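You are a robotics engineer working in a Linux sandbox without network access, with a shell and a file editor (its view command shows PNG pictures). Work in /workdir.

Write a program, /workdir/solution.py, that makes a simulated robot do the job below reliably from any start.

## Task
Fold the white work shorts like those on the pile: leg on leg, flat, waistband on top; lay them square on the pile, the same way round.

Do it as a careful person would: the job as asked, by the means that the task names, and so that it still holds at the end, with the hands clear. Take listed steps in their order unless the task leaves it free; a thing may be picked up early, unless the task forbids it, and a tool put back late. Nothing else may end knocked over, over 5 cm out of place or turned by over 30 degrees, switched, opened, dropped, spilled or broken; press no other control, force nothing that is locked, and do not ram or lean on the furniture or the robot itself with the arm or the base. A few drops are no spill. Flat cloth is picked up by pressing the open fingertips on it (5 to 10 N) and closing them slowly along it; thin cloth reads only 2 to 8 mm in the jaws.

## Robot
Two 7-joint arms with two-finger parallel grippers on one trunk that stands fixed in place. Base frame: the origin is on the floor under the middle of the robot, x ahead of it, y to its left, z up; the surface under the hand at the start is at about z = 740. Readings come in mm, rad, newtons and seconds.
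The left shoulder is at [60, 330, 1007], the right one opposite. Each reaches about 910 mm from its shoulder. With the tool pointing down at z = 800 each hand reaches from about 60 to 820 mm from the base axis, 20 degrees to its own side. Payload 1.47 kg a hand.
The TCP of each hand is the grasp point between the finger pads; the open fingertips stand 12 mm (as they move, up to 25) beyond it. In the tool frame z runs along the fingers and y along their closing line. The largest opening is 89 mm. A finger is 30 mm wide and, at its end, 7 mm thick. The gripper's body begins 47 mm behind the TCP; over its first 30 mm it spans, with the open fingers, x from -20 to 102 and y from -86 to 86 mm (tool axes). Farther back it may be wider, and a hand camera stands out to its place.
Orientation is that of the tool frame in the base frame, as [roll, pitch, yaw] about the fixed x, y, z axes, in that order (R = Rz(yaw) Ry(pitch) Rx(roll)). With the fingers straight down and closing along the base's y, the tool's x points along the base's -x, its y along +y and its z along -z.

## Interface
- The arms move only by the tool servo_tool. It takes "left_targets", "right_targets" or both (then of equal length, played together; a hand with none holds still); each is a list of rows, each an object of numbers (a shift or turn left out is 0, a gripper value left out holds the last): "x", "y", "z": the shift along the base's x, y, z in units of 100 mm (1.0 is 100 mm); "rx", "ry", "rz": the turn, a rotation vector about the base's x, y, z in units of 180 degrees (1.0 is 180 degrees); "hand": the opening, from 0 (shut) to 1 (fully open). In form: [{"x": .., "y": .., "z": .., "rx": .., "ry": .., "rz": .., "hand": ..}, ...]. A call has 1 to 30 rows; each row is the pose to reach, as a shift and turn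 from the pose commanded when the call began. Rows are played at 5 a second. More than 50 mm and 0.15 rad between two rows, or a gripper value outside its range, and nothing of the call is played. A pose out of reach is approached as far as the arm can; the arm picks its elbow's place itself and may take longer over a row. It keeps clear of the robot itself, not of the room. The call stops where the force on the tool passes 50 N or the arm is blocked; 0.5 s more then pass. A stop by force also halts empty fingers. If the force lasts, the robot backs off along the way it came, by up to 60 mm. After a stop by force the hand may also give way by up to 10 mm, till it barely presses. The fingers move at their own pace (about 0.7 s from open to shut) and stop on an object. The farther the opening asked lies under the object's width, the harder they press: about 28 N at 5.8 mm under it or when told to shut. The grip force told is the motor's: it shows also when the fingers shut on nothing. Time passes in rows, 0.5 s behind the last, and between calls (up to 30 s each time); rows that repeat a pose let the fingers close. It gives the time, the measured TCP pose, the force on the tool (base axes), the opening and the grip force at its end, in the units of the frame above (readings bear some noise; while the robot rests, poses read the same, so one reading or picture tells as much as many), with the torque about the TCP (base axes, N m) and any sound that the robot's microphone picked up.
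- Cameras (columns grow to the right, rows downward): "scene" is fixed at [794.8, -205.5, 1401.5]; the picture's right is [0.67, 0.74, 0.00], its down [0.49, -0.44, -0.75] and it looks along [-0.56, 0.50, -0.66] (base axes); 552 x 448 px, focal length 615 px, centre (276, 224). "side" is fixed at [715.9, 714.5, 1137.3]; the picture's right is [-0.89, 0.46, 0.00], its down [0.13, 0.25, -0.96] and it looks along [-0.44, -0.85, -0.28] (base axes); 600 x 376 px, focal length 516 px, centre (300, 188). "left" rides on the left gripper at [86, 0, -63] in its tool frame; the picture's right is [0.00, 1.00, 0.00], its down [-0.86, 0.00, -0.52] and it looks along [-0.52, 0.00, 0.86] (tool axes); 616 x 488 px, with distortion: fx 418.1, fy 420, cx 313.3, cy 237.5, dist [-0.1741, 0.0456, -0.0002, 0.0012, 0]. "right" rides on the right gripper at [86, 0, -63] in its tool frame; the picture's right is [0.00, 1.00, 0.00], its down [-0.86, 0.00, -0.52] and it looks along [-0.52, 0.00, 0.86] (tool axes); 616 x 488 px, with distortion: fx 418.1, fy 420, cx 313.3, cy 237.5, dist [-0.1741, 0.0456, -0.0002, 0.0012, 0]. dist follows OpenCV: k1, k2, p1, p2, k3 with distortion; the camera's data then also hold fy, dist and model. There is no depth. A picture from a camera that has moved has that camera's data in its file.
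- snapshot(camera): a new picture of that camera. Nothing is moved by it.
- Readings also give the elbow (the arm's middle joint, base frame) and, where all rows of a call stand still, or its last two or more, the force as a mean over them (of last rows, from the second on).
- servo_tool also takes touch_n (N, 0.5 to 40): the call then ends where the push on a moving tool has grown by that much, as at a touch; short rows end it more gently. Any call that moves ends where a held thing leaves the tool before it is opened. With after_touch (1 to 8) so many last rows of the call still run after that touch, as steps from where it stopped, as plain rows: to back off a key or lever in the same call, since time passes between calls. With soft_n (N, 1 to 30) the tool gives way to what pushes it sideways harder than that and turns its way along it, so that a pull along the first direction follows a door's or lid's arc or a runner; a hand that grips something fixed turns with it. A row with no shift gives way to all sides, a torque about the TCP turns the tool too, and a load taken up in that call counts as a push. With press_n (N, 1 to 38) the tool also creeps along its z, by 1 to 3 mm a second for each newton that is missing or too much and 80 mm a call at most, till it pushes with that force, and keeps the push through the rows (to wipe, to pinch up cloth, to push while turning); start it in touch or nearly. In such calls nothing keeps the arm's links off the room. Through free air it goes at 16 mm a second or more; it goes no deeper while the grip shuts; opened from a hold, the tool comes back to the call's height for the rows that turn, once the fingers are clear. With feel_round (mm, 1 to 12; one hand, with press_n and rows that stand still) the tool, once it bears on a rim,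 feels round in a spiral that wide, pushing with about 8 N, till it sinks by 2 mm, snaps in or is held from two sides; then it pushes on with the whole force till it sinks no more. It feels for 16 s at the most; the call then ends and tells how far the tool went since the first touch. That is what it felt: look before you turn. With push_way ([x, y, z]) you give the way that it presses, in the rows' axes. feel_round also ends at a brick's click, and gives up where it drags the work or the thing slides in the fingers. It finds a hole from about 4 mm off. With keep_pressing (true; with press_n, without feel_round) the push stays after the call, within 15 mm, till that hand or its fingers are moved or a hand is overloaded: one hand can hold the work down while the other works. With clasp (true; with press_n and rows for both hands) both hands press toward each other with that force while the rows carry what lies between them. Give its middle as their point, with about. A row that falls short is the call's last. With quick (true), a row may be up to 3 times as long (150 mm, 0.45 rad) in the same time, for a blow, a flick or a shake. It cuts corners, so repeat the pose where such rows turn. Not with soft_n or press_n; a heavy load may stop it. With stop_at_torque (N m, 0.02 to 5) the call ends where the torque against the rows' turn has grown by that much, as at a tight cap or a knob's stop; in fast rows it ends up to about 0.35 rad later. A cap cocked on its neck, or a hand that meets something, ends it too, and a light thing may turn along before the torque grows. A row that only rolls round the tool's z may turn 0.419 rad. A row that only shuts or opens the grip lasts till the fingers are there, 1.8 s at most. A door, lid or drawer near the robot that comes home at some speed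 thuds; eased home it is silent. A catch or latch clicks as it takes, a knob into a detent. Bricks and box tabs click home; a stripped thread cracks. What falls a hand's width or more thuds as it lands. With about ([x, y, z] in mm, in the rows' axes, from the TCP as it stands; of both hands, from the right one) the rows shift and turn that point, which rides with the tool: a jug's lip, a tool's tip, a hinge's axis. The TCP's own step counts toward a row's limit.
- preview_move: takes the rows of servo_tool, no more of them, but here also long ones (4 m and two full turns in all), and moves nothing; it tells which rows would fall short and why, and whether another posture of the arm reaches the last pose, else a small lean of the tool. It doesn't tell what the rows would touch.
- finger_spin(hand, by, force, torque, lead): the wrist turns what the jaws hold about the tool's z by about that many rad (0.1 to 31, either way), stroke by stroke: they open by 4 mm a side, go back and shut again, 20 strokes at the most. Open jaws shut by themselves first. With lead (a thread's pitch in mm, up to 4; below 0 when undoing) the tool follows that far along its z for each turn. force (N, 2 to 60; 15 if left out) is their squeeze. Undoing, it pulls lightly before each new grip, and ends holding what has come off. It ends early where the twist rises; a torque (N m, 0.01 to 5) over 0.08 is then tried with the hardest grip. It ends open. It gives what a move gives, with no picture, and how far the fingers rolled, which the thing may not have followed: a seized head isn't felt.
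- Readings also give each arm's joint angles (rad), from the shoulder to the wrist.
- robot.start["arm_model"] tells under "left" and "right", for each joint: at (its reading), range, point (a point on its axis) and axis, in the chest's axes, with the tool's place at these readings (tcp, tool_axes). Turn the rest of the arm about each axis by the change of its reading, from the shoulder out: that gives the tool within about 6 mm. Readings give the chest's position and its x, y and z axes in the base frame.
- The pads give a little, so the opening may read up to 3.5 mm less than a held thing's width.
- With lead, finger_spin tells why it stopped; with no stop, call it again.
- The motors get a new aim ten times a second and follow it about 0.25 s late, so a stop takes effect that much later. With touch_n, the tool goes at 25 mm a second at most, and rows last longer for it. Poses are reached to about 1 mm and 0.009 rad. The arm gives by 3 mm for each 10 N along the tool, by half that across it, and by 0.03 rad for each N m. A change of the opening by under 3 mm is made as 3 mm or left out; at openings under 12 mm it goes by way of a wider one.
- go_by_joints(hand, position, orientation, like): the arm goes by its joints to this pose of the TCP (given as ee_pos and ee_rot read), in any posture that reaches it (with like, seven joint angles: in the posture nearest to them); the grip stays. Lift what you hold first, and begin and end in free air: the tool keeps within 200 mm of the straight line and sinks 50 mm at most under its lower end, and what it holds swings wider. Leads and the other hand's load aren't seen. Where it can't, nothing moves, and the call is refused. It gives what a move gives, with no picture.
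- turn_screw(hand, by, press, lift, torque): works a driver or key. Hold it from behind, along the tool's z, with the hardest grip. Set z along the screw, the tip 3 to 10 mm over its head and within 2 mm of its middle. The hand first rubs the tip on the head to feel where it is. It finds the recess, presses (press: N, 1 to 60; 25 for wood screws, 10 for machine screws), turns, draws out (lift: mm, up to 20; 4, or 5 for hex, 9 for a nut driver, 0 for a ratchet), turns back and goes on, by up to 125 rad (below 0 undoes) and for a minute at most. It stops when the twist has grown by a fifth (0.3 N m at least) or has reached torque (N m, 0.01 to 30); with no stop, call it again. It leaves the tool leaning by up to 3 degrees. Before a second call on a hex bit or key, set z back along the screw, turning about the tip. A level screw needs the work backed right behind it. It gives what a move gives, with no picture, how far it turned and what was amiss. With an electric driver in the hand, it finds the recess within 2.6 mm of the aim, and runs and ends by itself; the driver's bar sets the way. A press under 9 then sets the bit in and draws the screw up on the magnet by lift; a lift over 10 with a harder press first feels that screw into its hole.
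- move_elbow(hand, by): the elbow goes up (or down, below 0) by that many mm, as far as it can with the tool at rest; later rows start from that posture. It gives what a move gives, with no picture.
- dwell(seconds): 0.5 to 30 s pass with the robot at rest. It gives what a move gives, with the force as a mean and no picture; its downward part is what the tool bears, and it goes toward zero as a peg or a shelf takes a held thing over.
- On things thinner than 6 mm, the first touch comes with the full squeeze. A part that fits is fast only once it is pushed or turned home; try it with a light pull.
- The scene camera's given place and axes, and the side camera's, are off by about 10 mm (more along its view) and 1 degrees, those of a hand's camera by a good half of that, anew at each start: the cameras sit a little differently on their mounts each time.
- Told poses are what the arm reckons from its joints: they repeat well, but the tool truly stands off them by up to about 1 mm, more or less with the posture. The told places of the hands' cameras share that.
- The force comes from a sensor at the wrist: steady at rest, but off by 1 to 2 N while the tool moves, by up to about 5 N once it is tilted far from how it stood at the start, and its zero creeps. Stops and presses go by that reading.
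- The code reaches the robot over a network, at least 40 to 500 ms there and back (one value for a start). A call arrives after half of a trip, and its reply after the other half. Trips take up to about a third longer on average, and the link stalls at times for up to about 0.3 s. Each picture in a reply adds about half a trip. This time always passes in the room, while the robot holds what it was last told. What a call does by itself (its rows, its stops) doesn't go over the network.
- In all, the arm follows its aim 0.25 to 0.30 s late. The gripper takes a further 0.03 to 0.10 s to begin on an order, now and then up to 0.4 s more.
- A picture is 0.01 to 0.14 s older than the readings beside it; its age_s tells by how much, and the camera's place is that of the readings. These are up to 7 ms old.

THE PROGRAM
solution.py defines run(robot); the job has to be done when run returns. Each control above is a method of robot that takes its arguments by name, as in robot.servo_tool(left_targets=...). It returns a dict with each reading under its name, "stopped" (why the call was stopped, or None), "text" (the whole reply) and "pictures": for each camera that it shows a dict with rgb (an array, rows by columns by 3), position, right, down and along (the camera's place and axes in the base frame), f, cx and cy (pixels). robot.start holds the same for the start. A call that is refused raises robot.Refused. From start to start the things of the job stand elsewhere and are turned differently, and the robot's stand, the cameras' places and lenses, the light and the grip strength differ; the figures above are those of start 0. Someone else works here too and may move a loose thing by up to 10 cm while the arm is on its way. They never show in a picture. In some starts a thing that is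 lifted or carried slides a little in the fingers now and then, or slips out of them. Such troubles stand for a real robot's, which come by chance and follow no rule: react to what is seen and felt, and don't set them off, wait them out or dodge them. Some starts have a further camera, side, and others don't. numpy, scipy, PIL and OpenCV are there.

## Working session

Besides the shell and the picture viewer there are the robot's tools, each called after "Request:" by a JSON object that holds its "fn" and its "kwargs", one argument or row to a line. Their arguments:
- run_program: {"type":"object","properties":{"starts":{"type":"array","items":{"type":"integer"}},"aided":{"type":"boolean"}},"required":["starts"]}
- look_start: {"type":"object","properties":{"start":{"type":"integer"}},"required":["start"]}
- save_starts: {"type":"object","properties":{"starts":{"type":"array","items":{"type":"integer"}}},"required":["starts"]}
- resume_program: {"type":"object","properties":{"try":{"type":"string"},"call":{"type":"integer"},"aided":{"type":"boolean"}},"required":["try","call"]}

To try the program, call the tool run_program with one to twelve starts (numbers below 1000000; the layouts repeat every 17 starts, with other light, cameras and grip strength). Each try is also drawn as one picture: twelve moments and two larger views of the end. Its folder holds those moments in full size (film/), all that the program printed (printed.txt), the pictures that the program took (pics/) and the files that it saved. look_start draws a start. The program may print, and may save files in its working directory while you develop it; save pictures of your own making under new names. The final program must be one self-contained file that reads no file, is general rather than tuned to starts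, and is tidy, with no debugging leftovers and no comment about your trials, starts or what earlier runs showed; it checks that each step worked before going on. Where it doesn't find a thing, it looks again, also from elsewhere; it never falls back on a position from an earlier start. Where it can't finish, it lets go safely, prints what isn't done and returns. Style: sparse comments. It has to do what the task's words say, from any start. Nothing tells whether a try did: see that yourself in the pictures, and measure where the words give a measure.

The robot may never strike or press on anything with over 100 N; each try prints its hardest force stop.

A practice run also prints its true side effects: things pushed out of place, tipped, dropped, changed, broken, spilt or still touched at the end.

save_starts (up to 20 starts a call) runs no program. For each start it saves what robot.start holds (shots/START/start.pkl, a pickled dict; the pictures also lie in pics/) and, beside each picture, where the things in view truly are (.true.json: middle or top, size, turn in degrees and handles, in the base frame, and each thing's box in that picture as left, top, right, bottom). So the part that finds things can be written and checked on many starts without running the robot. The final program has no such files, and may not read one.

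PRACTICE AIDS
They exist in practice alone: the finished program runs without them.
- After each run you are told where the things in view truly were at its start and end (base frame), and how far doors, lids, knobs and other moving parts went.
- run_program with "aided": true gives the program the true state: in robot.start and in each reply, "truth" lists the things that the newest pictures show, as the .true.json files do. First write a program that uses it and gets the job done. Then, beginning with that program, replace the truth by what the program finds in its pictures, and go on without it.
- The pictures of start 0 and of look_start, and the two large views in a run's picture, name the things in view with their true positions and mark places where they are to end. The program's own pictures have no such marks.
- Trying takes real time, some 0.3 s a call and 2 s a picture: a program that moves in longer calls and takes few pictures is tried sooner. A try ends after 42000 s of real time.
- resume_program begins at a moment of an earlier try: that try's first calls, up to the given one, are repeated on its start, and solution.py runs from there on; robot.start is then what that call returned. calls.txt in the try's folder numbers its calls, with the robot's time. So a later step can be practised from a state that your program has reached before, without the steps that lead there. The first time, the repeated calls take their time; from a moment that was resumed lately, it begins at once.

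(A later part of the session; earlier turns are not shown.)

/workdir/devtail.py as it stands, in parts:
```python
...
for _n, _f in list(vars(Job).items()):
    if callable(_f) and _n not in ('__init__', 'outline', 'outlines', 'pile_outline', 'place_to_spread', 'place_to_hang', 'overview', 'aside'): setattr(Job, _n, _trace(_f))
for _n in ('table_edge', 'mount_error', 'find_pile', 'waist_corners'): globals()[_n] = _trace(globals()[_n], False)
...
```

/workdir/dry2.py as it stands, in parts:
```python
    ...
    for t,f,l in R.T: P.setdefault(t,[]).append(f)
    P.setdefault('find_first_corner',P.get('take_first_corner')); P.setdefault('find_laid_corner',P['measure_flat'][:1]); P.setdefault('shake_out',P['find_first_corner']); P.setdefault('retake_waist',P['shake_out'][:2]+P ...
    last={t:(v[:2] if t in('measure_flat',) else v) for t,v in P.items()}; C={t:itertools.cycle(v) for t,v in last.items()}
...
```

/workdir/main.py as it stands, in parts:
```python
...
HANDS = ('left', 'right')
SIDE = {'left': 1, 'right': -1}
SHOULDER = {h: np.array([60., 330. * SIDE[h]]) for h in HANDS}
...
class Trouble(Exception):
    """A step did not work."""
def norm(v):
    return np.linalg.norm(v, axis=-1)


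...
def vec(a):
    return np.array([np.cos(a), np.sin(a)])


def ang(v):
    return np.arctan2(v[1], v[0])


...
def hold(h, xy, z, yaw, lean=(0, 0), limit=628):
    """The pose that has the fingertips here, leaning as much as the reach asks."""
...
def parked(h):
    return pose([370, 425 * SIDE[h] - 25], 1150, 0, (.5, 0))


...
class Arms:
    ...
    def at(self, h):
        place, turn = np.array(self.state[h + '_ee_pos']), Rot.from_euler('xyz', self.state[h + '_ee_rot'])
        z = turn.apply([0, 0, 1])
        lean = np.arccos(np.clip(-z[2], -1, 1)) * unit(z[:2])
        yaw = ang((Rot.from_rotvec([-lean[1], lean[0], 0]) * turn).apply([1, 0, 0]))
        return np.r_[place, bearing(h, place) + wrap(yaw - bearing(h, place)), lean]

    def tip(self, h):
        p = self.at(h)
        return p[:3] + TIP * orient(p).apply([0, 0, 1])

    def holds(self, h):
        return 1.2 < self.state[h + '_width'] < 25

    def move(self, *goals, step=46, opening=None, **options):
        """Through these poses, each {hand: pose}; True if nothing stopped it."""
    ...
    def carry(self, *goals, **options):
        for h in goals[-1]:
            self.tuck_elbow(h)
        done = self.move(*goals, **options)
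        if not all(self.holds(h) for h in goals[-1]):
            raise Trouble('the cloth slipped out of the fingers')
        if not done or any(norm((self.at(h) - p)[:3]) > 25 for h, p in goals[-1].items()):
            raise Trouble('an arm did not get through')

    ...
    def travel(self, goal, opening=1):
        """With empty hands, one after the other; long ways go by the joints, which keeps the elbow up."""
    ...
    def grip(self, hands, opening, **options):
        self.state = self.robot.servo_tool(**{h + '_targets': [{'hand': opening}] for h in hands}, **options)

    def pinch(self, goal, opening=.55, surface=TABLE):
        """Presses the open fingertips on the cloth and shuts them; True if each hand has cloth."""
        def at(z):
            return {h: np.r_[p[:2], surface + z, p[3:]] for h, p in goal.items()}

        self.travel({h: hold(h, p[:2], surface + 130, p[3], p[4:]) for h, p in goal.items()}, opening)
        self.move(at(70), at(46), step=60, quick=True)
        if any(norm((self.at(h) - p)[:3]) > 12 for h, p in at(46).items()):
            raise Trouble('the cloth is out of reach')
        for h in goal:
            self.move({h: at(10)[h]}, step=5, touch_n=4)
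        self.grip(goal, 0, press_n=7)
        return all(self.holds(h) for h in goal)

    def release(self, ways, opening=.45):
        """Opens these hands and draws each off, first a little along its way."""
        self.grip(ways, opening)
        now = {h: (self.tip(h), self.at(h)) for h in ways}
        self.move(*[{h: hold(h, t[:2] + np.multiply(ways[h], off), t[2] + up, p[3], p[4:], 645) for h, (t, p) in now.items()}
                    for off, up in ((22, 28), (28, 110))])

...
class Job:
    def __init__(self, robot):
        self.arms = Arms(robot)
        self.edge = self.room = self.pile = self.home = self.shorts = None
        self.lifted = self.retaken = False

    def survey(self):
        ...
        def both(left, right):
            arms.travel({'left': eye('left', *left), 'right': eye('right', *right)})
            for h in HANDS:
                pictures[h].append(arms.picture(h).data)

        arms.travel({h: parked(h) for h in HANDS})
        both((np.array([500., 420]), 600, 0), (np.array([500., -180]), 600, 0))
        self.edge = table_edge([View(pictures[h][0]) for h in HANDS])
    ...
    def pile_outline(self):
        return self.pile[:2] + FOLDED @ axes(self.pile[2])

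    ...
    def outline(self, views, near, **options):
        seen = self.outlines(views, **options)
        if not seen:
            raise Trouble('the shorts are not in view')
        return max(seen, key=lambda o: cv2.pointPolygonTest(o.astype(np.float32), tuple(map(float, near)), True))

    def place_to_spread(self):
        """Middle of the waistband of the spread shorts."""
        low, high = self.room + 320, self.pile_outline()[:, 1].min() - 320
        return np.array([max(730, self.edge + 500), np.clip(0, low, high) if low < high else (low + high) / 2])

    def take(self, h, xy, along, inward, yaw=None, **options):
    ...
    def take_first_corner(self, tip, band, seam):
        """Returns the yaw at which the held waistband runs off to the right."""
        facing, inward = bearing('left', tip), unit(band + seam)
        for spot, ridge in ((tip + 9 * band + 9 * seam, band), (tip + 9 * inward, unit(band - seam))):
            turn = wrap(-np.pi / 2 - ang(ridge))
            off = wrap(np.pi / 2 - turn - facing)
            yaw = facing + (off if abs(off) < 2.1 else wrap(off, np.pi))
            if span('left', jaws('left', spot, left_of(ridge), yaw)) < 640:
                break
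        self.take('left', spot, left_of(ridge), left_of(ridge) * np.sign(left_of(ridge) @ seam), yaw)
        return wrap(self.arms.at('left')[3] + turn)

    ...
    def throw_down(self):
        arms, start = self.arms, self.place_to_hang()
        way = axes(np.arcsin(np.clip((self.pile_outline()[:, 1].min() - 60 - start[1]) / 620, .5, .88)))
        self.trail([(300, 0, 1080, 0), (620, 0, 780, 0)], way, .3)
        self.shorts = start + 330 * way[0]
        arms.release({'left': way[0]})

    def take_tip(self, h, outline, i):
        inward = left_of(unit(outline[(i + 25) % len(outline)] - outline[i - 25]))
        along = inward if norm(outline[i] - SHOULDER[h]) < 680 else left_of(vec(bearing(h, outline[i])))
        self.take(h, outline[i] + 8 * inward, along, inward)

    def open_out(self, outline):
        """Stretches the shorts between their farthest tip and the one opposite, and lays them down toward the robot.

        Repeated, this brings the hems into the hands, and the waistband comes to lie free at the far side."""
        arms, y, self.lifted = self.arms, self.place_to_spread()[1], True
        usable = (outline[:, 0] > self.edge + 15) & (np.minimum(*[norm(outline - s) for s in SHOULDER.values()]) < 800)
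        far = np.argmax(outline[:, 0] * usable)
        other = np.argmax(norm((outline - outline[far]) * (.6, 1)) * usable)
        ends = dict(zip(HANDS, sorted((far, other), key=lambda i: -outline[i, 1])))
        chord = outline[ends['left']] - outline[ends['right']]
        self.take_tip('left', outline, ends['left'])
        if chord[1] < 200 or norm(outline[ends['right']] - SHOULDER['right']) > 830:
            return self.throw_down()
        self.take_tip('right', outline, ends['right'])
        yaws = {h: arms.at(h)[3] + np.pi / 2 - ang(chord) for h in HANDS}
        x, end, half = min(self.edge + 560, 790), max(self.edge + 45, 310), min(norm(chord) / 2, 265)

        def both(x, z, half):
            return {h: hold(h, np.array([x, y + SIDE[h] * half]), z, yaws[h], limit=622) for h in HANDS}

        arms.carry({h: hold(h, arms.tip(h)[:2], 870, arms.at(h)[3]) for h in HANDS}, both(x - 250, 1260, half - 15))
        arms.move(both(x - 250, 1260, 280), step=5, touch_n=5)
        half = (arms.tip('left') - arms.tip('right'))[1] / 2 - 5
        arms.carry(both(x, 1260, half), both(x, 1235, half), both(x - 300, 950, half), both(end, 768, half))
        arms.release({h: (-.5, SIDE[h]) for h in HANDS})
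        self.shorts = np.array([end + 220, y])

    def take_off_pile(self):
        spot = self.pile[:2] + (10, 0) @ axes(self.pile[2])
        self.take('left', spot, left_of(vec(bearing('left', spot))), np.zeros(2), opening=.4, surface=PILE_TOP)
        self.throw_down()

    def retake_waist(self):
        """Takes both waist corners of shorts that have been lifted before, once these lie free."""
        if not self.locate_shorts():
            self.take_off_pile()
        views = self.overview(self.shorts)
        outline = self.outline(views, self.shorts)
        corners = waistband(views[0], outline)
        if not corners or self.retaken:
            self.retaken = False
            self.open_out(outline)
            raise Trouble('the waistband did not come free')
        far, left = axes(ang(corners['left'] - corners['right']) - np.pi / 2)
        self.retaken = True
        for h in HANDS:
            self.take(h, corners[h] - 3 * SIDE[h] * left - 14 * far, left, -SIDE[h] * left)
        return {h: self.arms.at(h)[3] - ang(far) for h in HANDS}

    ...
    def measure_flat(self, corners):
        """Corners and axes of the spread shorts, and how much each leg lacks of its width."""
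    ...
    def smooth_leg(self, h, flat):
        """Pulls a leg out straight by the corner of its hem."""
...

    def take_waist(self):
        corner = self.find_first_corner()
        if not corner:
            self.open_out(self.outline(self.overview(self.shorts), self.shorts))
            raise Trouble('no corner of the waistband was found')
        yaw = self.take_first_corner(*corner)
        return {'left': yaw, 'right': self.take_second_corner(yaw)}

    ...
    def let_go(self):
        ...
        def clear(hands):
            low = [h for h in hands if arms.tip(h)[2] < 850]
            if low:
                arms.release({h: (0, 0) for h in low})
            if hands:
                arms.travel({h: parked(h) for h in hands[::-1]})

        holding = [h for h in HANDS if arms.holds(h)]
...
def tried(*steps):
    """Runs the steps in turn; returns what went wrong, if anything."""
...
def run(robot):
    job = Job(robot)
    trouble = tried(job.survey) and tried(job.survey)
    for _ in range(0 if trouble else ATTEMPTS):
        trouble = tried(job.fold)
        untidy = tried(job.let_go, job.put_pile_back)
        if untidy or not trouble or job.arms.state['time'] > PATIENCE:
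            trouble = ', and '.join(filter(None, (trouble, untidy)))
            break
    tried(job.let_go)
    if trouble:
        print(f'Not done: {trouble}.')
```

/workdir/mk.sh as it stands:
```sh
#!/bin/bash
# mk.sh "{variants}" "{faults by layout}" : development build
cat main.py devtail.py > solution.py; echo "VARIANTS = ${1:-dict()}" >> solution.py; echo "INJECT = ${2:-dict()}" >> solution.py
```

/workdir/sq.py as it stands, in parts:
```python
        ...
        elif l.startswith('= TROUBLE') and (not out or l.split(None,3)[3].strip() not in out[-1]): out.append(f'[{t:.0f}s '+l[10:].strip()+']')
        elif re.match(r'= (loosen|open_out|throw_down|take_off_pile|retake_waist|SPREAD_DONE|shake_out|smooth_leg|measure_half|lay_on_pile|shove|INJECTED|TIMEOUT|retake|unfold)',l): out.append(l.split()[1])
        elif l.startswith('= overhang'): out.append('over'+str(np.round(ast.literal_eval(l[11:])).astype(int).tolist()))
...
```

View /workdir/pics/s1.png

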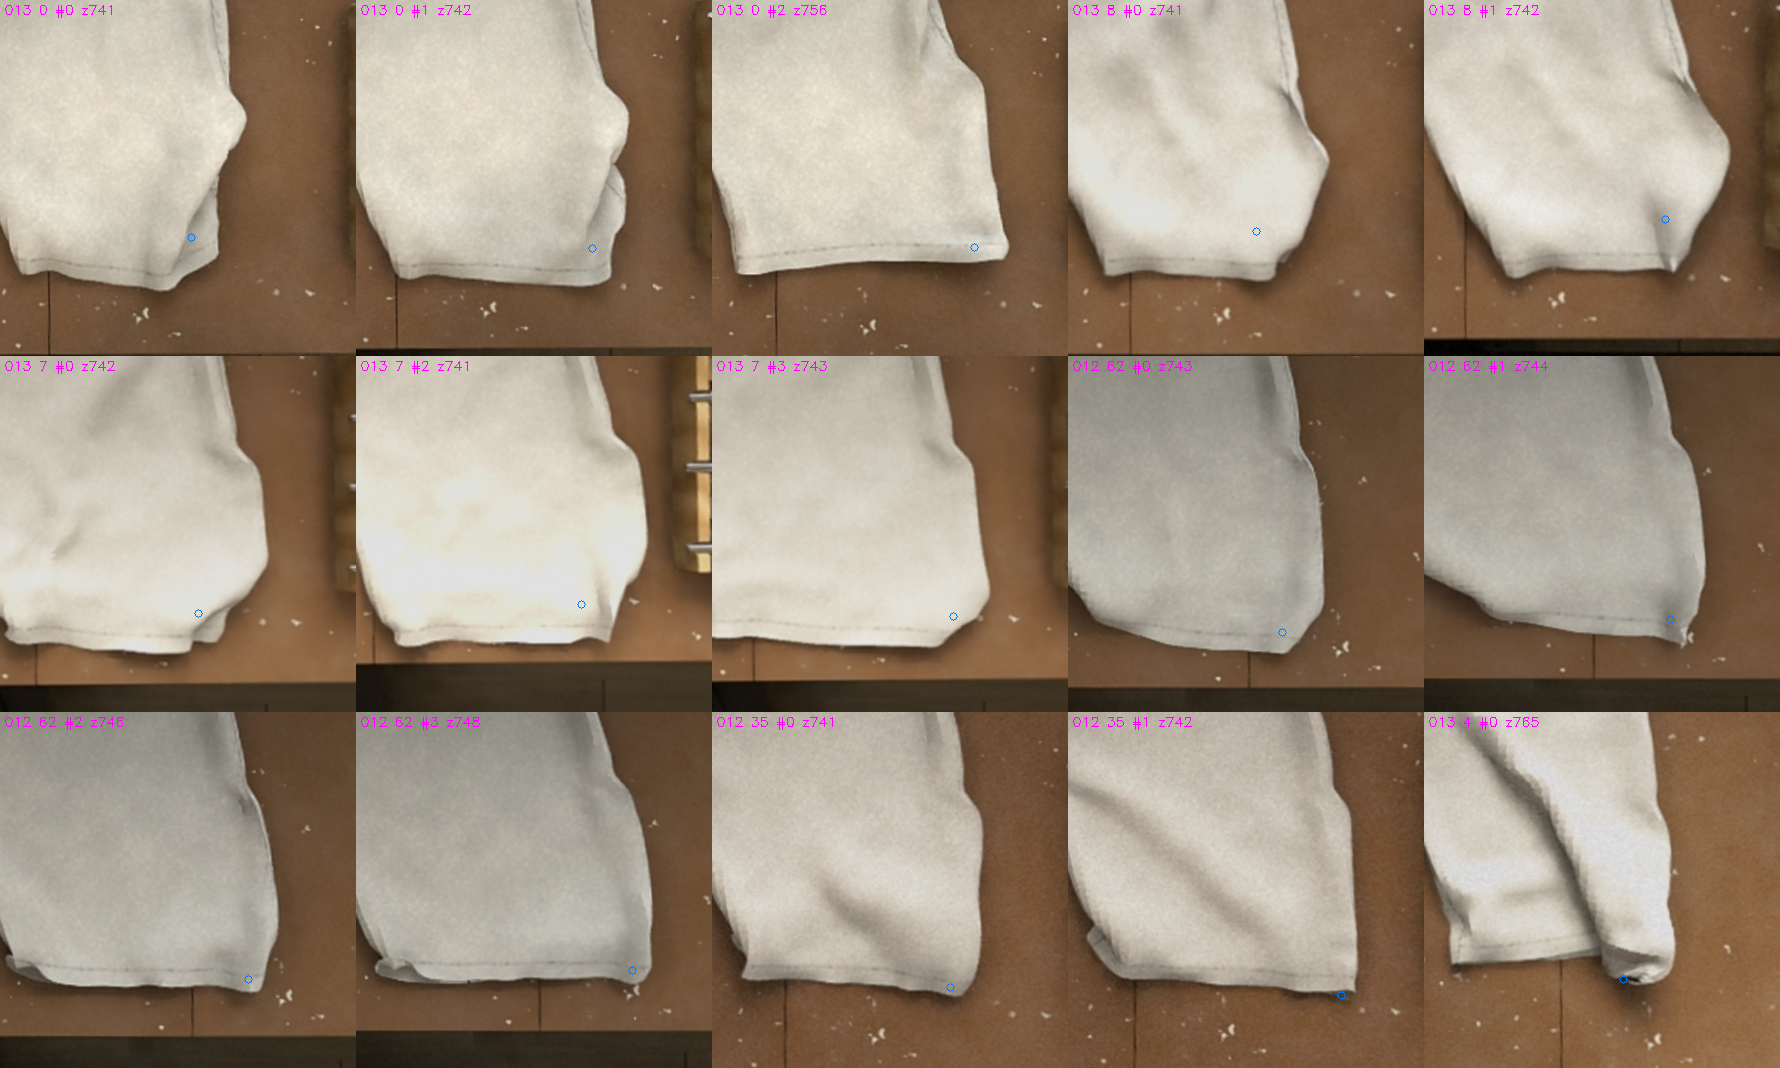

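```bash
cd /workdir && cat > ed14.py <<'E'
s=open('main_013.py').read()
def rep(a,b,n=1):
    global s
    assert s.count(a)==n,(a,s.count(a))
    s=s.replace(a,b)
def cut(a,b,new):
    global s
    i=s.index(a); j=s.index(b,i); s=s[:i]+new+s[j:]
rep("((tip + 9 * band + 9 * seam, band),","((tip + 5 * band + 9 * seam, band),")
rep('''        self.move(at(70), at(46), step=60, quick=True)
        if any(norm((self.at(h) - p)[:3]) > 12 for h, p in at(46).items()):
''','''        arrived = self.move(at(80), at(60), step=60, quick=True)
        if not arrived or any(norm((self.at(h) - p)[:3]) > 12 for h, p in at(60).items()):
''')
rep('''        done = self.move(*goals, **options)
        if not all(self.holds(h) for h in goals[-1]):
''','''        done = all(self.holds(h) for h in goals[-1]) and self.move(*goals, **options)
        if not all(self.holds(h) for h in goals[-1]):
''')
rep("        self.lifted = self.retaken = False","        self.lifted, self.retakes = False, 0")
cut("    def open_out(self, outline):","    def take_off_pile(",'''    def within_reach(self, outline, hands):
        """Which points of an outline one of these hands can pinch, clear of the other things."""
        pile = self.pile_outline().astype(np.float32)
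        free = [cv2.pointPolygonTest(pile, tuple(p), True) < -30 for p in outline]
        near = np.min([norm(outline - SHOULDER[h]) for h in hands], 0) < 800
        return near & free & (outline[:, 0] > self.edge + 15) & (outline[:, 1] > self.room + 10)

    def open_out(self, outline):
        """Stretches the shorts between their farthest tip and the one opposite, and lays them down toward the robot.

        Repeated, this brings the hems into the hands, and the waistband comes to lie free at the far side."""
        arms, y, usable = self.arms, self.place_to_spread()[1], self.within_reach(outline, HANDS)
        self.lifted, self.retakes = True, 0
        far = np.argmax(outline[:, 0] * usable)
        other = np.argmax(norm((outline - outline[far]) * (.6, 1)) * usable)
        ends = dict(zip(HANDS, sorted((far, other), key=lambda i: -outline[i, 1])))
        chord = outline[ends['left']] - outline[ends['right']]
        if chord[1] < 200 or not all(self.within_reach(outline, [h])[i] for h, i in ends.items()):
            usable = self.within_reach(outline, ['left'])
            self.take_tip('left', outline, np.argmax(norm(outline - outline.mean(0)) * usable))
            return self.throw_down()
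        for h in HANDS:
            self.take_tip(h, outline, ends[h])
        tips, yaws = {h: arms.tip(h)[:2] for h in HANDS}, {h: arms.at(h)[3] + np.pi / 2 - ang(chord) for h in HANDS}
        x, end, half = min(self.edge + 560, 790), max(self.edge + 45, 310), min(norm(chord) / 2 - 30, 250)
        depth = min(abs(chord[0]), 440)

        def tipped(near, angle):
            lift = {h: .95 * depth * vec(angle) * (ends[h] == far) for h in HANDS}
            return {h: hold(h, np.array([near + lift[h][0], tips[h][1]]), 850 + lift[h][1], arms.at(h)[3]) for h in HANDS}

        def both(x, z, half):
            return {h: hold(h, np.array([x, y + SIDE[h] * half]), z, yaws[h], limit=622) for h in HANDS}

        # Tipping the far end over toward the robot sheds a flap that lies on top.
        near = outline[other, 0]
        arms.carry(tipped(near, .3), tipped(near + 30, 1.1), tipped(490, 2.1), both(x - 250, 1260, half))
        arms.move(both(x - 250, 1260, 275), step=5, touch_n=4)
        half = (arms.tip('left') - arms.tip('right'))[1] / 2 - 8
        arms.carry(both(x, 1260, half), both(x, 1235, half), both(x - 300, 950, half), both(end, 768, half))
        arms.release({h: (-.5, SIDE[h]) for h in HANDS})
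        self.shorts = np.array([end + 220, y])

''')
rep('''        if not corners or self.retaken:
            self.retaken = False
''','''        if not corners or self.retakes > 1:
''')
rep("        self.retaken = True\n","        self.retakes += 1\n")
cut("    def take_waist(self):","    def take_waist(self):",'''    def untuck(self, h, flat):
        """Lifts a hem beside its corner and drags it inward, so that a corner that is turned under rolls out."""
        arms, far, out = self.arms, flat.frame[0], SIDE[h] * flat.frame[1]
        self.take(h, flat.hem[h] - 80 * out + 15 * far, out, far)
        start, yaw = arms.tip(h)[:2] + 10 * far, arms.at(h)[3]
        arms.carry(*[{h: hold(h, start - inward * out, z, yaw)} for inward, z in ((10, 880), (20, 830), (80, 770))], step=30)
        arms.release({h: -far})
        return self.measure_flat(flat.waist)

''')
rep('''        for h in HANDS:
            swung = h == 'right' and (flat.top - flat.hem[h]) @ flat.frame[1] < 275
            if (flat.lack[h] > 22 or swung) and max(flat.lack.values()) < 160:
                flat = self.smooth_leg(h, flat)
''','''        if max(flat.lack.values()) > 200:
            self.retakes += 1
            raise Trouble('the shorts did not open')
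        for h in HANDS:
            swung = h == 'right' and (flat.top - flat.hem[h]) @ flat.frame[1] < 275
            if flat.lack[h] > 22 or swung:
                flat = self.smooth_leg(h, flat)
            if flat.lack[h] > 25:
                flat = self.smooth_leg(h, self.untuck(h, flat))
''')
rep('''            low = [h for h in hands if arms.tip(h)[2] < 850]
            if low:
                arms.release({h: (0, 0) for h in low})
            if hands:
                arms.travel({h: parked(h) for h in hands[::-1]})
''','''            for h in hands:
                if arms.tip(h)[2] < 850:
                    arms.release({h: (0, 0)})
                elif arms.state[h + '_width'] < 25:
                    arms.grip([h], 1)
            if hands:
                arms.travel({h: parked(h) for h in hands[::-1]})
''')
rep("        untidy = tried(job.let_go, job.put_pile_back)\n","        untidy = tried(job.let_go, job.put_pile_back) and tried(job.let_go, job.put_pile_back)\n")
open('main.py','w').write(s)
E
python3 ed14.py && sed -i 's/(loosen|open_out|/(loosen|untuck|open_out|/' sq.py && sed -i "s/P.setdefault('take_waist'/P.setdefault('take_second_corner',P['measure_flat'][:1]); P.setdefault('take_waist'/" dry2.py && ./mk.sh "dict()" "{0:'heap',3:'heap',5:'heap',8:'heap',13:'heap',7:'hang'}" && echo "STOP_FLAT = True; LIMIT = 7200" >> solution.py && timeout 280 python3 dry2.py 012 47 2>&1 | grep -v "find_pile\|table_edge\|locate" | cut -c1-150 | head -30; grep -n "take_tip\|open_out" log.txt | sed 's/ e\[[^|]*//g' | cut -c1-170 | head -40; sed -n '/def put_pile_back/,/def lay_on_pile/p' main.py
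```

```text
dev time limit
variant FAULT heap
= INJECTED heap
= within_reach <(864,)>
= within_reach <(864,)>
= TROUBLE take_waist no corner of the waistband was found
= TROUBLE spread no corner of the waistband was found
= TROUBLE fold no corner of the waistband was found
= within_reach <(1633,)>
= within_reach <(1633,)>
= within_reach <(1633,)>
= TROUBLE retake_waist the waistband did not come free
= TROUBLE spread the waistband did not come free
= TROUBLE fold the waistband did not come free
= retake_waist {left: -0.0, right: 0.0}
= lay_flat {left: [846.0, 69.15], right: [846.0, -334.85]}
= measure_flat {waist: {left: [850.31, 50.62], right: [857.11, -329.73]}, frame: [[1.0, 0.02], [-0.02, 1.0]], top: [853.71, -139.55], hem: {left: [394
= spread {waist: {left: [850.31, 50.62], right: [857.11, -329.73]}, frame: [[1.0, 0.02], [-0.02, 1.0]], top: [853.71, -139.55], hem: {left: [394.14, 1
= SPREAD_DONE
= TIMEOUT

46:31 take_tip/take go_by t 9.8 real 3 | l [667, -114, 891] [-0.63, 0.22, -0.16] F0.0 w89
47:32 take_tip/take servo t 11.2 real 3 | l [667, -114, 891] [-0.63, 0.22, -0.16] F0.0 w48.95
48:33 take_tip/take servo t 12.6 real 3 | l [671, -118, 800] [-0.63, 0.17, -0.12] F0.0 w48.95
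49:34 take_tip/take servo t 15.6 real 3 | l [671, -118, 750] [-0.63, 0.17, -0.12] F0.0 w48.95
50:35 take_tip/take servo t 16.6 real 3 | l [671, -118, 750] [-0.63, 0.17, -0.12] F0.0 w3
52:= take_tip None
57:39 open_out/throw_down servo t 27.6 real 3 | l [863, 126, 797] [0.3, 0.64, -0.16] F0.0 w40.050000000000004
58:40 open_out/throw_down servo t 29.0 real 3 | l [886, 142, 907] [0.3, 0.64, -0.16] F0.0 w40.050000000000004
60:= open_out None
84:55 take_tip/take go_by t 34.6 real 3 | r [370, -450, 1150] [-0.0, 0.5, -0.0] F0.0 w89
85:56 take_tip/take servo t 36.0 real 3 | r [370, -450, 1150] [-0.0, 0.5, -0.0] F0.0 w89
86:57 take_tip/take go_by t 36.0 real 3 | l [818, 134, 890] [-0.24, 0.38, -0.09] F0.0 w89
87:58 take_tip/take servo t 37.4 real 3 | l [818, 134, 890] [-0.24, 0.38, -0.09] F0.0 w48.95
88:59 take_tip/take servo t 38.8 real 3 | l [827, 132, 800] [-0.24, 0.35, -0.09] F0.0 w48.95
89:60 take_tip/take servo t 41.8 real 3 | l [827, 132, 750] [-0.24, 0.35, -0.09] F0.0 w48.95
90:61 take_tip/take servo t 42.8 real 3 | l [827, 132, 750] [-0.24, 0.35, -0.09] F0.0 w3
92:= take_tip None
93:62 take_tip/take go_by t 42.8 real 3 | r [449, -278, 892] [-0.36, -0.0, -0.0] F0.0 w89
94:63 take_tip/take servo t 44.2 real 3 | r [449, -278, 892] [-0.36, -0.0, -0.0] F0.0 w48.95
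95:64 take_tip/take servo t 45.6 real 3 | r [449, -278, 800] [-0.36, -0.0, -0.0] F0.0 w48.95
96:65 take_tip/take servo t 48.6 real 3 | r [449, -278, 750] [-0.36, -0.0, -0.0] F0.0 w48.95
97:66 take_tip/take servo t 49.6 real 3 | r [449, -278, 750] [-0.36, -0.0, -0.0] F0.0 w3
99:= take_tip None
100:67 retake_waist/open_out move_ t 49.6 real 3 | r [449, -278, 750] [-0.36, -0.0, -0.0] F0.0 w3
101:68 retake_waist/open_out servo t 56.4 real 3 | l [535, 120, 1281] [0.5, 0.25, -0.11] F0.0 w3| r [536, -382, 1282] [0.38, 0.18, -0.02] F0.0 w3
102:69 retake_waist/open_out servo t 58.2 real 3 | l [535, 144, 1281] [0.5, 0.25, -0.1] F0.0 w3| r [536, -407, 1282] [0.38, 0.18, -0.03] F0.0 w3
103:70 retake_waist/open_out move_ t 58.2 real 3 | r [536, -407, 1282] [0.38, 0.18, -0.03] F0.0 w3
104:71 retake_waist/open_out servo t 63.2 real 3 | l [391, 134, 790] [0.5, 0.0, -0.0] F0.0 w3| r [391, -400, 790] [0.38, 0.0, 0.0] F0.0 w3
105:72 retake_waist/open_out servo t 64.2 real 3 | l [391, 134, 790] [0.5, 0.0, -0.0] F0.0 w40.050000000000004| r [391, -400, 790] [0.38, 0.0, 0.0] F0.0 w40.0500000000000
106:73 retake_waist/open_out servo t 65.6 real 3 | l [377, 162, 900] [0.5, 0.0, -0.0] F0.0 w40.050000000000004| r [377, -428, 900] [0.38, 0.0, 0.0] F0.0 w40.0500000000000
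107:= open_out None
    def put_pile_back(self):
        for _ in range(2):
            if self.home is None:
                return
            self.shove(self.home)
            place, fit = find_pile(self.arms.look('left', self.home[:2], 520, self.home[2]), self.edge)
            if fit > .7 and abs((place - self.home)[:2] @ axes(place[2])[1]) > 25:
                self.pile = place
            else:
                self.home = None
        if self.home is not None:
            raise Trouble('the pile is not back in its place')

    def lay_on_pile(self, inner, outer):
```

```bash
cd /workdir && python3 - <<'E'
s=open('main.py').read()
s=s.replace("arrived = self.move(at(80), at(60), step=60, quick=True)\n        if not arrived or any(","self.move(at(80), at(60), step=60, quick=True)\n        if any(")
open('main.py','w').write(s)
d=open('devtail.py').read(); d=d.replace("'overview', 'aside')","'overview', 'aside', 'within_reach')"); open('devtail.py','w').write(d)
E
cp main.py main_014.py; ./mk.sh "dict()" "{0:'heap',3:'heap',5:'heap',8:'heap',13:'heap',7:'hang'}" && echo "LIMIT = 8500" >> solution.py && timeout 280 python3 dry2.py 012 49 2>&1 | tail -n 6 | cut -c1-150
```

```text
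= measure_half [[503.85, 126.39], [496.18, -148.63]]
= find_pile [[491.33, 602.63, -0.01], 0.99]
= find_pile [[479.67, 478.54, 0.04], 0.98]
= overhang [5.05, 1.45, 0.21, 4.77]
= find_pile [[499.9, 604.74, 0.0], 0.74]
```

Request:
{"fn": "run_program", "kwargs": {
  "starts": [0,3,5,8,13,7,36,10,31,49,29,38],
  "aided": true
}}

```text
start 0: the program ran to its end; ended at 846 s after 485 calls; force stops 0; side effects: none; picture: runs/014_start0/film.png
truly, at the start (base frame, mm): white work shorts middle [481.0, 145.0, 773.0], its own corners (two of the hem, then the upper outer ends) [[438.0, 168.0, 741.0], [410.0, 54.0, 741.0], [511.0, 9.0, 745.0], [578.0, 145.0, 743.0]], the middle of its top edge [480.0, 65.0, 741.0], 19% lying open; folded white work shorts middle [506.0, 550.0, 764.0], turned -86.0 degrees; folded white work shorts middle [499.0, 550.0, 748.0], turned -88.0 degrees; guide rod middle [430.0, -420.0, 772.0], turned -90.0 degrees; press roller middle [370.0, -420.0, 772.0], turned -90.0 degrees; roller rest middle [395.0, -420.0, 758.0], turned -90.0 degrees; ribbed paste roller middle [300.0, -420.0, 772.0], turned -90.0 degrees; roll spindle middle [490.0, -427.0, 772.0], turned -90.0 degrees
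truly, at the end (base frame, mm): white work shorts middle [469.0, 4.0, 747.0], its own corners (two of the hem, then the upper outer ends) [[312.0, -161.0, 741.0], [275.0, 316.0, 751.0], [691.0, 175.0, 753.0], [688.0, -179.0, 749.0]], the middle of its top edge [689.0, 0.0, 742.0], 81% lying open; ribbed paste roller middle [300.0, -420.0, 772.0], turned -90.0 degrees; press roller middle [370.0, -420.0, 772.0], turned -90.0 degrees; roller rest middle [395.0, -420.0, 758.0], turned -90.0 degrees; guide rod middle [430.0, -420.0, 772.0], turned -90.0 degrees; roll spindle middle [490.0, -427.0, 772.0], turned -90.0 degrees; folded white work shorts middle [506.0, 550.0, 764.0], turned -86.0 degrees
dev time limit

start 3: the program ran to its end; ended at 417 s after 196 calls; force stops 0; side effects: none; picture: runs/014_start3/film.png
truly, at the start (base frame, mm): white work shorts middle [542.0, -174.0, 773.0], its own corners (two of the hem, then the upper outer ends) [[498.0, -155.0, 741.0], [480.0, -271.0, 741.0], [585.0, -306.0, 745.0], [639.0, -165.0, 743.0]], the middle of its top edge [549.0, -253.0, 741.0], 19% lying open; press roller middle [420.0, -670.0, 772.0], turned -90.0 degrees; ribbed paste roller middle [350.0, -670.0, 772.0], turned -90.0 degrees; guide rod middle [480.0, -670.0, 772.0], turned -90.0 degrees; folded white work shorts middle [575.0, 303.0, 764.0], turned -99.0 degrees; roller rest middle [445.0, -670.0, 758.0], turned -90.0 degrees
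truly, at the end (base frame, mm): white work shorts middle [572.0, 325.0, 781.0], its own corners (two of the hem, then the upper outer ends) [[609.0, 149.0, 772.0], [639.0, 142.0, 780.0], [716.0, 259.0, 776.0], [701.0, 254.0, 790.0]], the middle of its top edge [726.0, 440.0, 793.0], 31% lying open; ribbed paste roller middle [350.0, -670.0, 772.0], turned -90.0 degrees; press roller middle [420.0, -670.0, 772.0], turned -90.0 degrees; folded white work shorts middle [575.0, 303.0, 764.0], turned -99.0 degrees

start 5: the program ran to its end; ended at 346 s after 178 calls; force stops 0; side effects: none; picture: runs/014_start5/film.png
truly, at the start (base frame, mm): white work shorts middle [510.0, 4.0, 773.0], its own corners (two of the hem, then the upper outer ends) [[464.0, 20.0, 741.0], [453.0, -97.0, 741.0], [559.0, -126.0, 745.0], [606.0, 17.0, 743.0]], the middle of its top edge [520.0, -75.0, 741.0], 19% lying open; folded white work shorts middle [464.0, 398.0, 764.0], turned -92.0 degrees; folded white work shorts middle [456.0, 399.0, 748.0], turned -94.0 degrees
truly, at the end (base frame, mm): white work shorts middle [452.0, 421.0, 782.0], its own corners (two of the hem, then the upper outer ends) [[534.0, 277.0, 786.0], [507.0, 269.0, 780.0], [596.0, 365.0, 788.0], [596.0, 392.0, 774.0]], the middle of its top edge [599.0, 542.0, 791.0], 31% lying open; folded white work shorts middle [464.0, 398.0, 764.0], turned -92.0 degrees; ribbed paste roller middle [350.0, -570.0, 772.0], turned -90.0 degrees; press roller middle [420.0, -570.0, 772.0], turned -90.0 degrees; guide rod middle [480.0, -570.0, 772.0], turned -90.0 degrees; folded white work shorts middle [456.0, 399.0, 748.0], turned -94.0 degrees; roller rest middle [445.0,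 -570.0, 758.0], turned -90.0 degrees; roll spindle middle [540.0, -577.0, 772.0], turned -90.0 degrees

start 8: the program ran to its end; ended at 396 s after 202 calls; force stops 0; side effects: none; picture: runs/014_start8/film.png
truly, at the start (base frame, mm): white work shorts middle [477.0, 183.0, 773.0], its own corners (two of the hem, then the upper outer ends) [[437.0, 211.0, 741.0], [396.0, 101.0, 741.0], [490.0, 44.0, 745.0], [573.0, 171.0, 743.0]], the middle of its top edge [466.0, 104.0, 741.0], 19% lying open; folded white work shorts middle [508.0, 662.0, 764.0], turned -70.0 degrees; folded white work shorts middle [496.0, 672.0, 748.0], turned -73.0 degrees; guide rod middle [430.0, -320.0, 772.0], turned -90.0 degrees
truly, at the end (base frame, mm): white work shorts middle [489.0, 665.0, 781.0], its own corners (two of the hem, then the upper outer ends) [[623.0, 559.0, 792.0], [607.0, 557.0, 775.0], [632.0, 668.0, 791.0], [645.0, 659.0, 783.0]], the middle of its top edge [581.0, 832.0, 785.0], 30% lying open; press roller middle [370.0, -320.0, 772.0], turned -90.0 degrees; guide rod middle [430.0, -320.0, 772.0], turned -90.0 degrees; roll spindle middle [490.0, -327.0, 772.0], turned -90.0 degrees; ribbed paste roller middle [300.0, -320.0, 772.0], turned -90.0 degrees; paster frame middle [425.0, -570.0, 791.0], turned -90.0 degrees; roller rest middle [395.0, -320.0, 758.0], turned -90.0 degrees

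start 13: the program ran to its end; ended at 477 s after 234 calls; force stops 0; side effects: none; picture: runs/014_start13/film.png
truly, at the start (base frame, mm): white work shorts middle [589.0, -6.0, 773.0], its own corners (two of the hem, then the upper outer ends) [[540.0, -3.0, 741.0], [562.0, -118.0, 741.0], [672.0, -117.0, 745.0], [677.0, 34.0, 743.0]], the middle of its top edge [621.0, -79.0, 741.0], 19% lying open; folded white work shorts middle [614.0, 336.0, 764.0], turned -95.0 degrees; folded white work shorts middle [606.0, 342.0, 748.0], turned -98.0 degrees
truly, at the end (base frame, mm): white work shorts middle [602.0, 353.0, 783.0], its own corners (two of the hem, then the upper outer ends) [[611.0, 201.0, 783.0], [671.0, 184.0, 778.0], [734.0, 271.0, 784.0], [738.0, 292.0, 788.0]], the middle of its top edge [758.0, 456.0, 775.0], 30% lying open; ribbed paste roller middle [450.0, -570.0, 772.0], turned -90.0 degrees; press roller middle [520.0, -570.0, 772.0], turned -90.0 degrees; roller rest middle [545.0, -570.0, 758.0], turned -90.0 degrees; guide rod middle [580.0, -570.0, 772.0], turned -90.0 degrees

start 7: the program ran to its end; ended at 519 s after 268 calls; force stops 0; side effects: none; picture: runs/014_start7/film.png
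truly, at the start (base frame, mm): white work shorts middle [511.0, 100.0, 773.0], its own corners (two of the hem, then the upper outer ends) [[470.0, 126.0, 741.0], [432.0, 15.0, 741.0], [528.0, -38.0, 745.0], [607.0, 91.0, 743.0]], the middle of its top edge [502.0, 20.0, 741.0], 19% lying open; folded white work shorts middle [596.0, 423.0, 764.0], turned -75.0 degrees; folded white work shorts middle [588.0, 430.0, 748.0], turned -77.0 degrees
truly, at the end (base frame, mm): white work shorts middle [574.0, 434.0, 782.0], its own corners (two of the hem, then the upper outer ends) [[691.0, 292.0, 775.0], [706.0, 330.0, 787.0], [720.0, 444.0, 782.0], [713.0, 410.0, 788.0]], the middle of its top edge [668.0, 587.0, 796.0], 31% lying open; ribbed paste roller middle [350.0, -470.0, 772.0], turned -90.0 degrees; press roller middle [420.0, -470.0, 772.0], turned -90.0 degrees; guide rod middle [480.0, -470.0, 772.0], turned -90.0 degrees; roller rest middle [445.0, -470.0, 758.0], turned -90.0 degrees; roll spindle middle [540.0, -477.0, 772.0], turned -90.0 degrees; folded white work shorts middle [592.0, 421.0, 764.0], turned -73.0 degrees

start 36: the program ran to its end; ended at 333 s after 172 calls; force stops 0; side effects: none; picture: runs/014_start36/film.png
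truly, at the start (base frame, mm): white work shorts middle [531.0, 196.0, 773.0], its own corners (two of the hem, then the upper outer ends) [[482.0, 198.0, 741.0], [507.0, 83.0, 741.0], [617.0, 87.0, 745.0], [618.0, 238.0, 743.0]], the middle of its top edge [564.0, 123.0, 741.0], 19% lying open
truly, at the end (base frame, mm): white work shorts middle [517.0, 625.0, 783.0], its own corners (two of the hem, then the upper outer ends) [[495.0, 463.0, 774.0], [553.0, 469.0, 783.0], [626.0, 520.0, 779.0], [626.0, 514.0, 792.0]], the middle of its top edge [705.0, 679.0, 784.0], 31% lying open; ribbed paste roller middle [350.0, -420.0, 772.0], turned -90.0 degrees; press roller middle [420.0, -420.0, 772.0], turned -90.0 degrees; guide rod middle [480.0, -420.0, 772.0], turned -90.0 degrees; roller rest middle [445.0, -420.0, 758.0], turned -90.0 degrees; roll spindle middle [540.0, -427.0, 772.0], turned -90.0 degrees

start 10: the program ran to its end; ended at 290 s after 165 calls; force stops 0; side effects: none; picture: runs/014_start10/film.png
truly, at the start (base frame, mm): white work shorts middle [539.0, 162.0, 773.0], its own corners (two of the hem, then the upper outer ends) [[491.0, 152.0, 741.0], [544.0, 47.0, 741.0], [650.0, 79.0, 745.0], [612.0, 225.0, 743.0]], the middle of its top edge [590.0, 101.0, 741.0], 19% lying open; folded white work shorts middle [517.0, 493.0, 764.0], turned -111.0 degrees; folded white work shorts middle [523.0, 508.0, 748.0], turned -114.0 degrees; ribbed paste roller middle [350.0, -420.0, 772.0], turned -90.0 degrees; press roller middle [420.0, -420.0, 772.0], turned -90.0 degrees; guide rod middle [480.0, -420.0, 772.0], turned -90.0 degrees
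truly, at the end (base frame, mm): white work shorts middle [511.0, 518.0, 782.0], its own corners (two of the hem, then the upper outer ends) [[507.0, 378.0, 776.0], [513.0, 353.0, 773.0], [643.0, 446.0, 786.0], [627.0, 433.0, 790.0]], the middle of its top edge [688.0, 602.0, 782.0], 30% lying open; ribbed paste roller middle [350.0, -421.0, 772.0], turned -90.0 degrees; press roller middle [420.0, -421.0, 772.0], turned -90.0 degrees; guide rod middle [480.0, -420.0, 772.0], turned -90.0 degrees; roller rest middle [445.0, -421.0, 758.0], turned -90.0 degrees; roll spindle middle [540.0, -427.0, 772.0], turned -90.0 degrees; folded white work shorts middle [517.0, 493.0, 764.0], turned -111.0 degrees; folded white work shorts middle [523.0, 508.0, 748.0], turned -114.0 degrees

start 31: the program ran to its end; ended at 408 s after 180 calls; force stops 0; side effects: none; picture: runs/014_start31/film.png
truly, at the start (base frame, mm): white work shorts middle [505.0, -5.0, 773.0], its own corners (two of the hem, then the upper outer ends) [[466.0, 23.0, 741.0], [422.0, -86.0, 741.0], [516.0, -144.0, 745.0], [601.0, -19.0, 743.0]], the middle of its top edge [493.0, -84.0, 741.0], 19% lying open
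truly, at the end (base frame, mm): white work shorts middle [557.0, 474.0, 786.0], its own corners (two of the hem, then the upper outer ends) [[639.0, 346.0, 778.0], [654.0, 326.0, 782.0], [701.0, 463.0, 787.0], [690.0, 423.0, 786.0]], the middle of its top edge [692.0, 610.0, 786.0], 28% lying open; ribbed paste roller middle [350.0, -570.0, 772.0], turned -90.0 degrees; press roller middle [420.0, -570.0, 772.0], turned -90.0 degrees; guide rod middle [480.0, -570.0, 772.0], turned -90.0 degrees; roller rest middle [445.0, -570.0, 758.0], turned -90.0 degrees; folded white work shorts middle [580.0, 460.0, 764.0], turned -88.0 degrees; roll spindle middle [540.0, -577.0, 772.0], turned -90.0 degrees

start 49: the program ran to its end; ended at 267 s after 153 calls; force stops 0; side effects: none; picture: runs/014_start49/film.png
truly, at the start (base frame, mm): white work shorts middle [540.0, 253.0, 773.0], its own corners (two of the hem, then the upper outer ends) [[492.0, 245.0, 741.0], [541.0, 138.0, 741.0], [648.0, 166.0, 745.0], [616.0, 313.0, 743.0]], the middle of its top edge [589.0, 190.0, 741.0], 19% lying open; folded white work shorts middle [493.0, 601.0, 764.0], turned -90.0 degrees; folded white work shorts middle [485.0, 600.0, 748.0], turned -93.0 degrees; guide rod middle [480.0, -320.0, 772.0], turned -90.0 degrees; press roller middle [420.0, -320.0, 772.0], turned -90.0 degrees
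truly, at the end (base frame, mm): white work shorts middle [477.0, 623.0, 783.0], its own corners (two of the hem, then the upper outer ends) [[549.0, 478.0, 774.0], [565.0, 470.0, 783.0], [622.0, 591.0, 783.0], [614.0, 576.0, 788.0]], the middle of its top edge [612.0, 759.0, 781.0], 30% lying open; ribbed paste roller middle [350.0, -320.0, 772.0], turned -90.0 degrees; press roller middle [420.0, -320.0, 772.0], turned -90.0 degrees; guide rod middle [480.0, -320.0, 772.0], turned -90.0 degrees; paster frame middle [475.0, -570.0, 791.0], turned -90.0 degrees; roller rest middle [445.0, -320.0, 758.0], turned -90.0 degrees; roll spindle middle [540.0, -327.0, 772.0], turned -90.0 degrees

start 29: the program ran to its end; ended at 334 s after 157 calls; force stops 0; side effects: none; picture: runs/014_start29/film.png
truly, at the start (base frame, mm): white work shorts middle [488.0, 178.0, 773.0], its own corners (two of the hem, then the upper outer ends) [[443.0, 197.0, 741.0], [427.0, 80.0, 741.0], [532.0, 46.0, 745.0], [585.0, 188.0, 743.0]], the middle of its top edge [495.0, 99.0, 741.0], 19% lying open; folded white work shorts middle [482.0, 509.0, 764.0], turned -87.0 degrees; folded white work shorts middle [475.0, 508.0, 748.0], turned -90.0 degrees; guide rod middle [430.0, -420.0, 772.0], turned -90.0 degrees; press roller middle [370.0, -420.0, 772.0], turned -90.0 degrees; roller rest middle [395.0, -420.0, 758.0], turned -90.0 degrees; ribbed paste roller middle [300.0, -420.0, 772.0], turned -90.0 degrees; roll spindle middle [490.0, -427.0, 772.0], turned -90.0 degrees
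truly, at the end (base frame, mm): white work shorts middle [472.0, 530.0, 782.0], its own corners (two of the hem, then the upper outer ends) [[537.0, 377.0, 773.0], [568.0, 379.0, 782.0], [632.0, 513.0, 792.0], [610.0, 501.0, 795.0]], the middle of its top edge [599.0, 676.0, 787.0], 31% lying open; press roller middle [370.0, -421.0, 772.0], turned -89.0 degrees; guide rod middle [430.0, -421.0, 772.0], turned -89.0 degrees; ribbed paste roller middle [300.0, -428.0, 772.0], turned -90.0 degrees; roller rest middle [395.0, -421.0, 758.0], turned -89.0 degrees; roll spindle middle [490.0, -427.0, 772.0], turned -89.0 degrees; folded white work shorts middle [482.0, 509.0, 764.0], turned -87.0 degrees; folded white work shorts middle [475.0, 508.0, 748.0], turned -90.0 degrees; paster frame middle [425.0, -670.0, 791.0], turned -90.0 degrees
truly, parts that move: left window turns from 0 (shut) to 40 (open) degrees: 0 at the start, 0 to 0 on the way, 0 at the end

start 38: the program ran to its end; ended at 250 s after 140 calls; force stops 0; side effects: none; picture: runs/014_start38/film.png
truly, at the start (base frame, mm): white work shorts middle [495.0, 57.0, 773.0], its own corners (two of the hem, then the upper outer ends) [[448.0, 64.0, 741.0], [458.0, -53.0, 741.0], [568.0, -62.0, 745.0], [587.0, 88.0, 743.0]], the middle of its top edge [520.0, -19.0, 741.0], 19% lying open
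truly, at the end (base frame, mm): white work shorts middle [433.0, 522.0, 783.0], its own corners (two of the hem, then the upper outer ends) [[528.0, 388.0, 774.0], [566.0, 414.0, 779.0], [585.0, 502.0, 773.0], [585.0, 514.0, 796.0]], the middle of its top edge [541.0, 682.0, 781.0], 31% lying open; press roller middle [370.0, -520.0, 772.0], turned -90.0 degrees; guide rod middle [430.0, -520.0, 772.0], turned -90.0 degrees; ribbed paste roller middle [300.0, -520.0, 772.0], turned -90.0 degrees; roller rest middle [395.0, -520.0, 758.0], turned -90.0 degrees; folded white work shorts middle [447.0, 506.0, 764.0], turned -74.0 degrees; roll spindle middle [490.0, -527.0, 772.0], turned -90.0 degrees; folded white work shorts middle [438.0, 513.0, 748.0], turned -76.0 degrees
```

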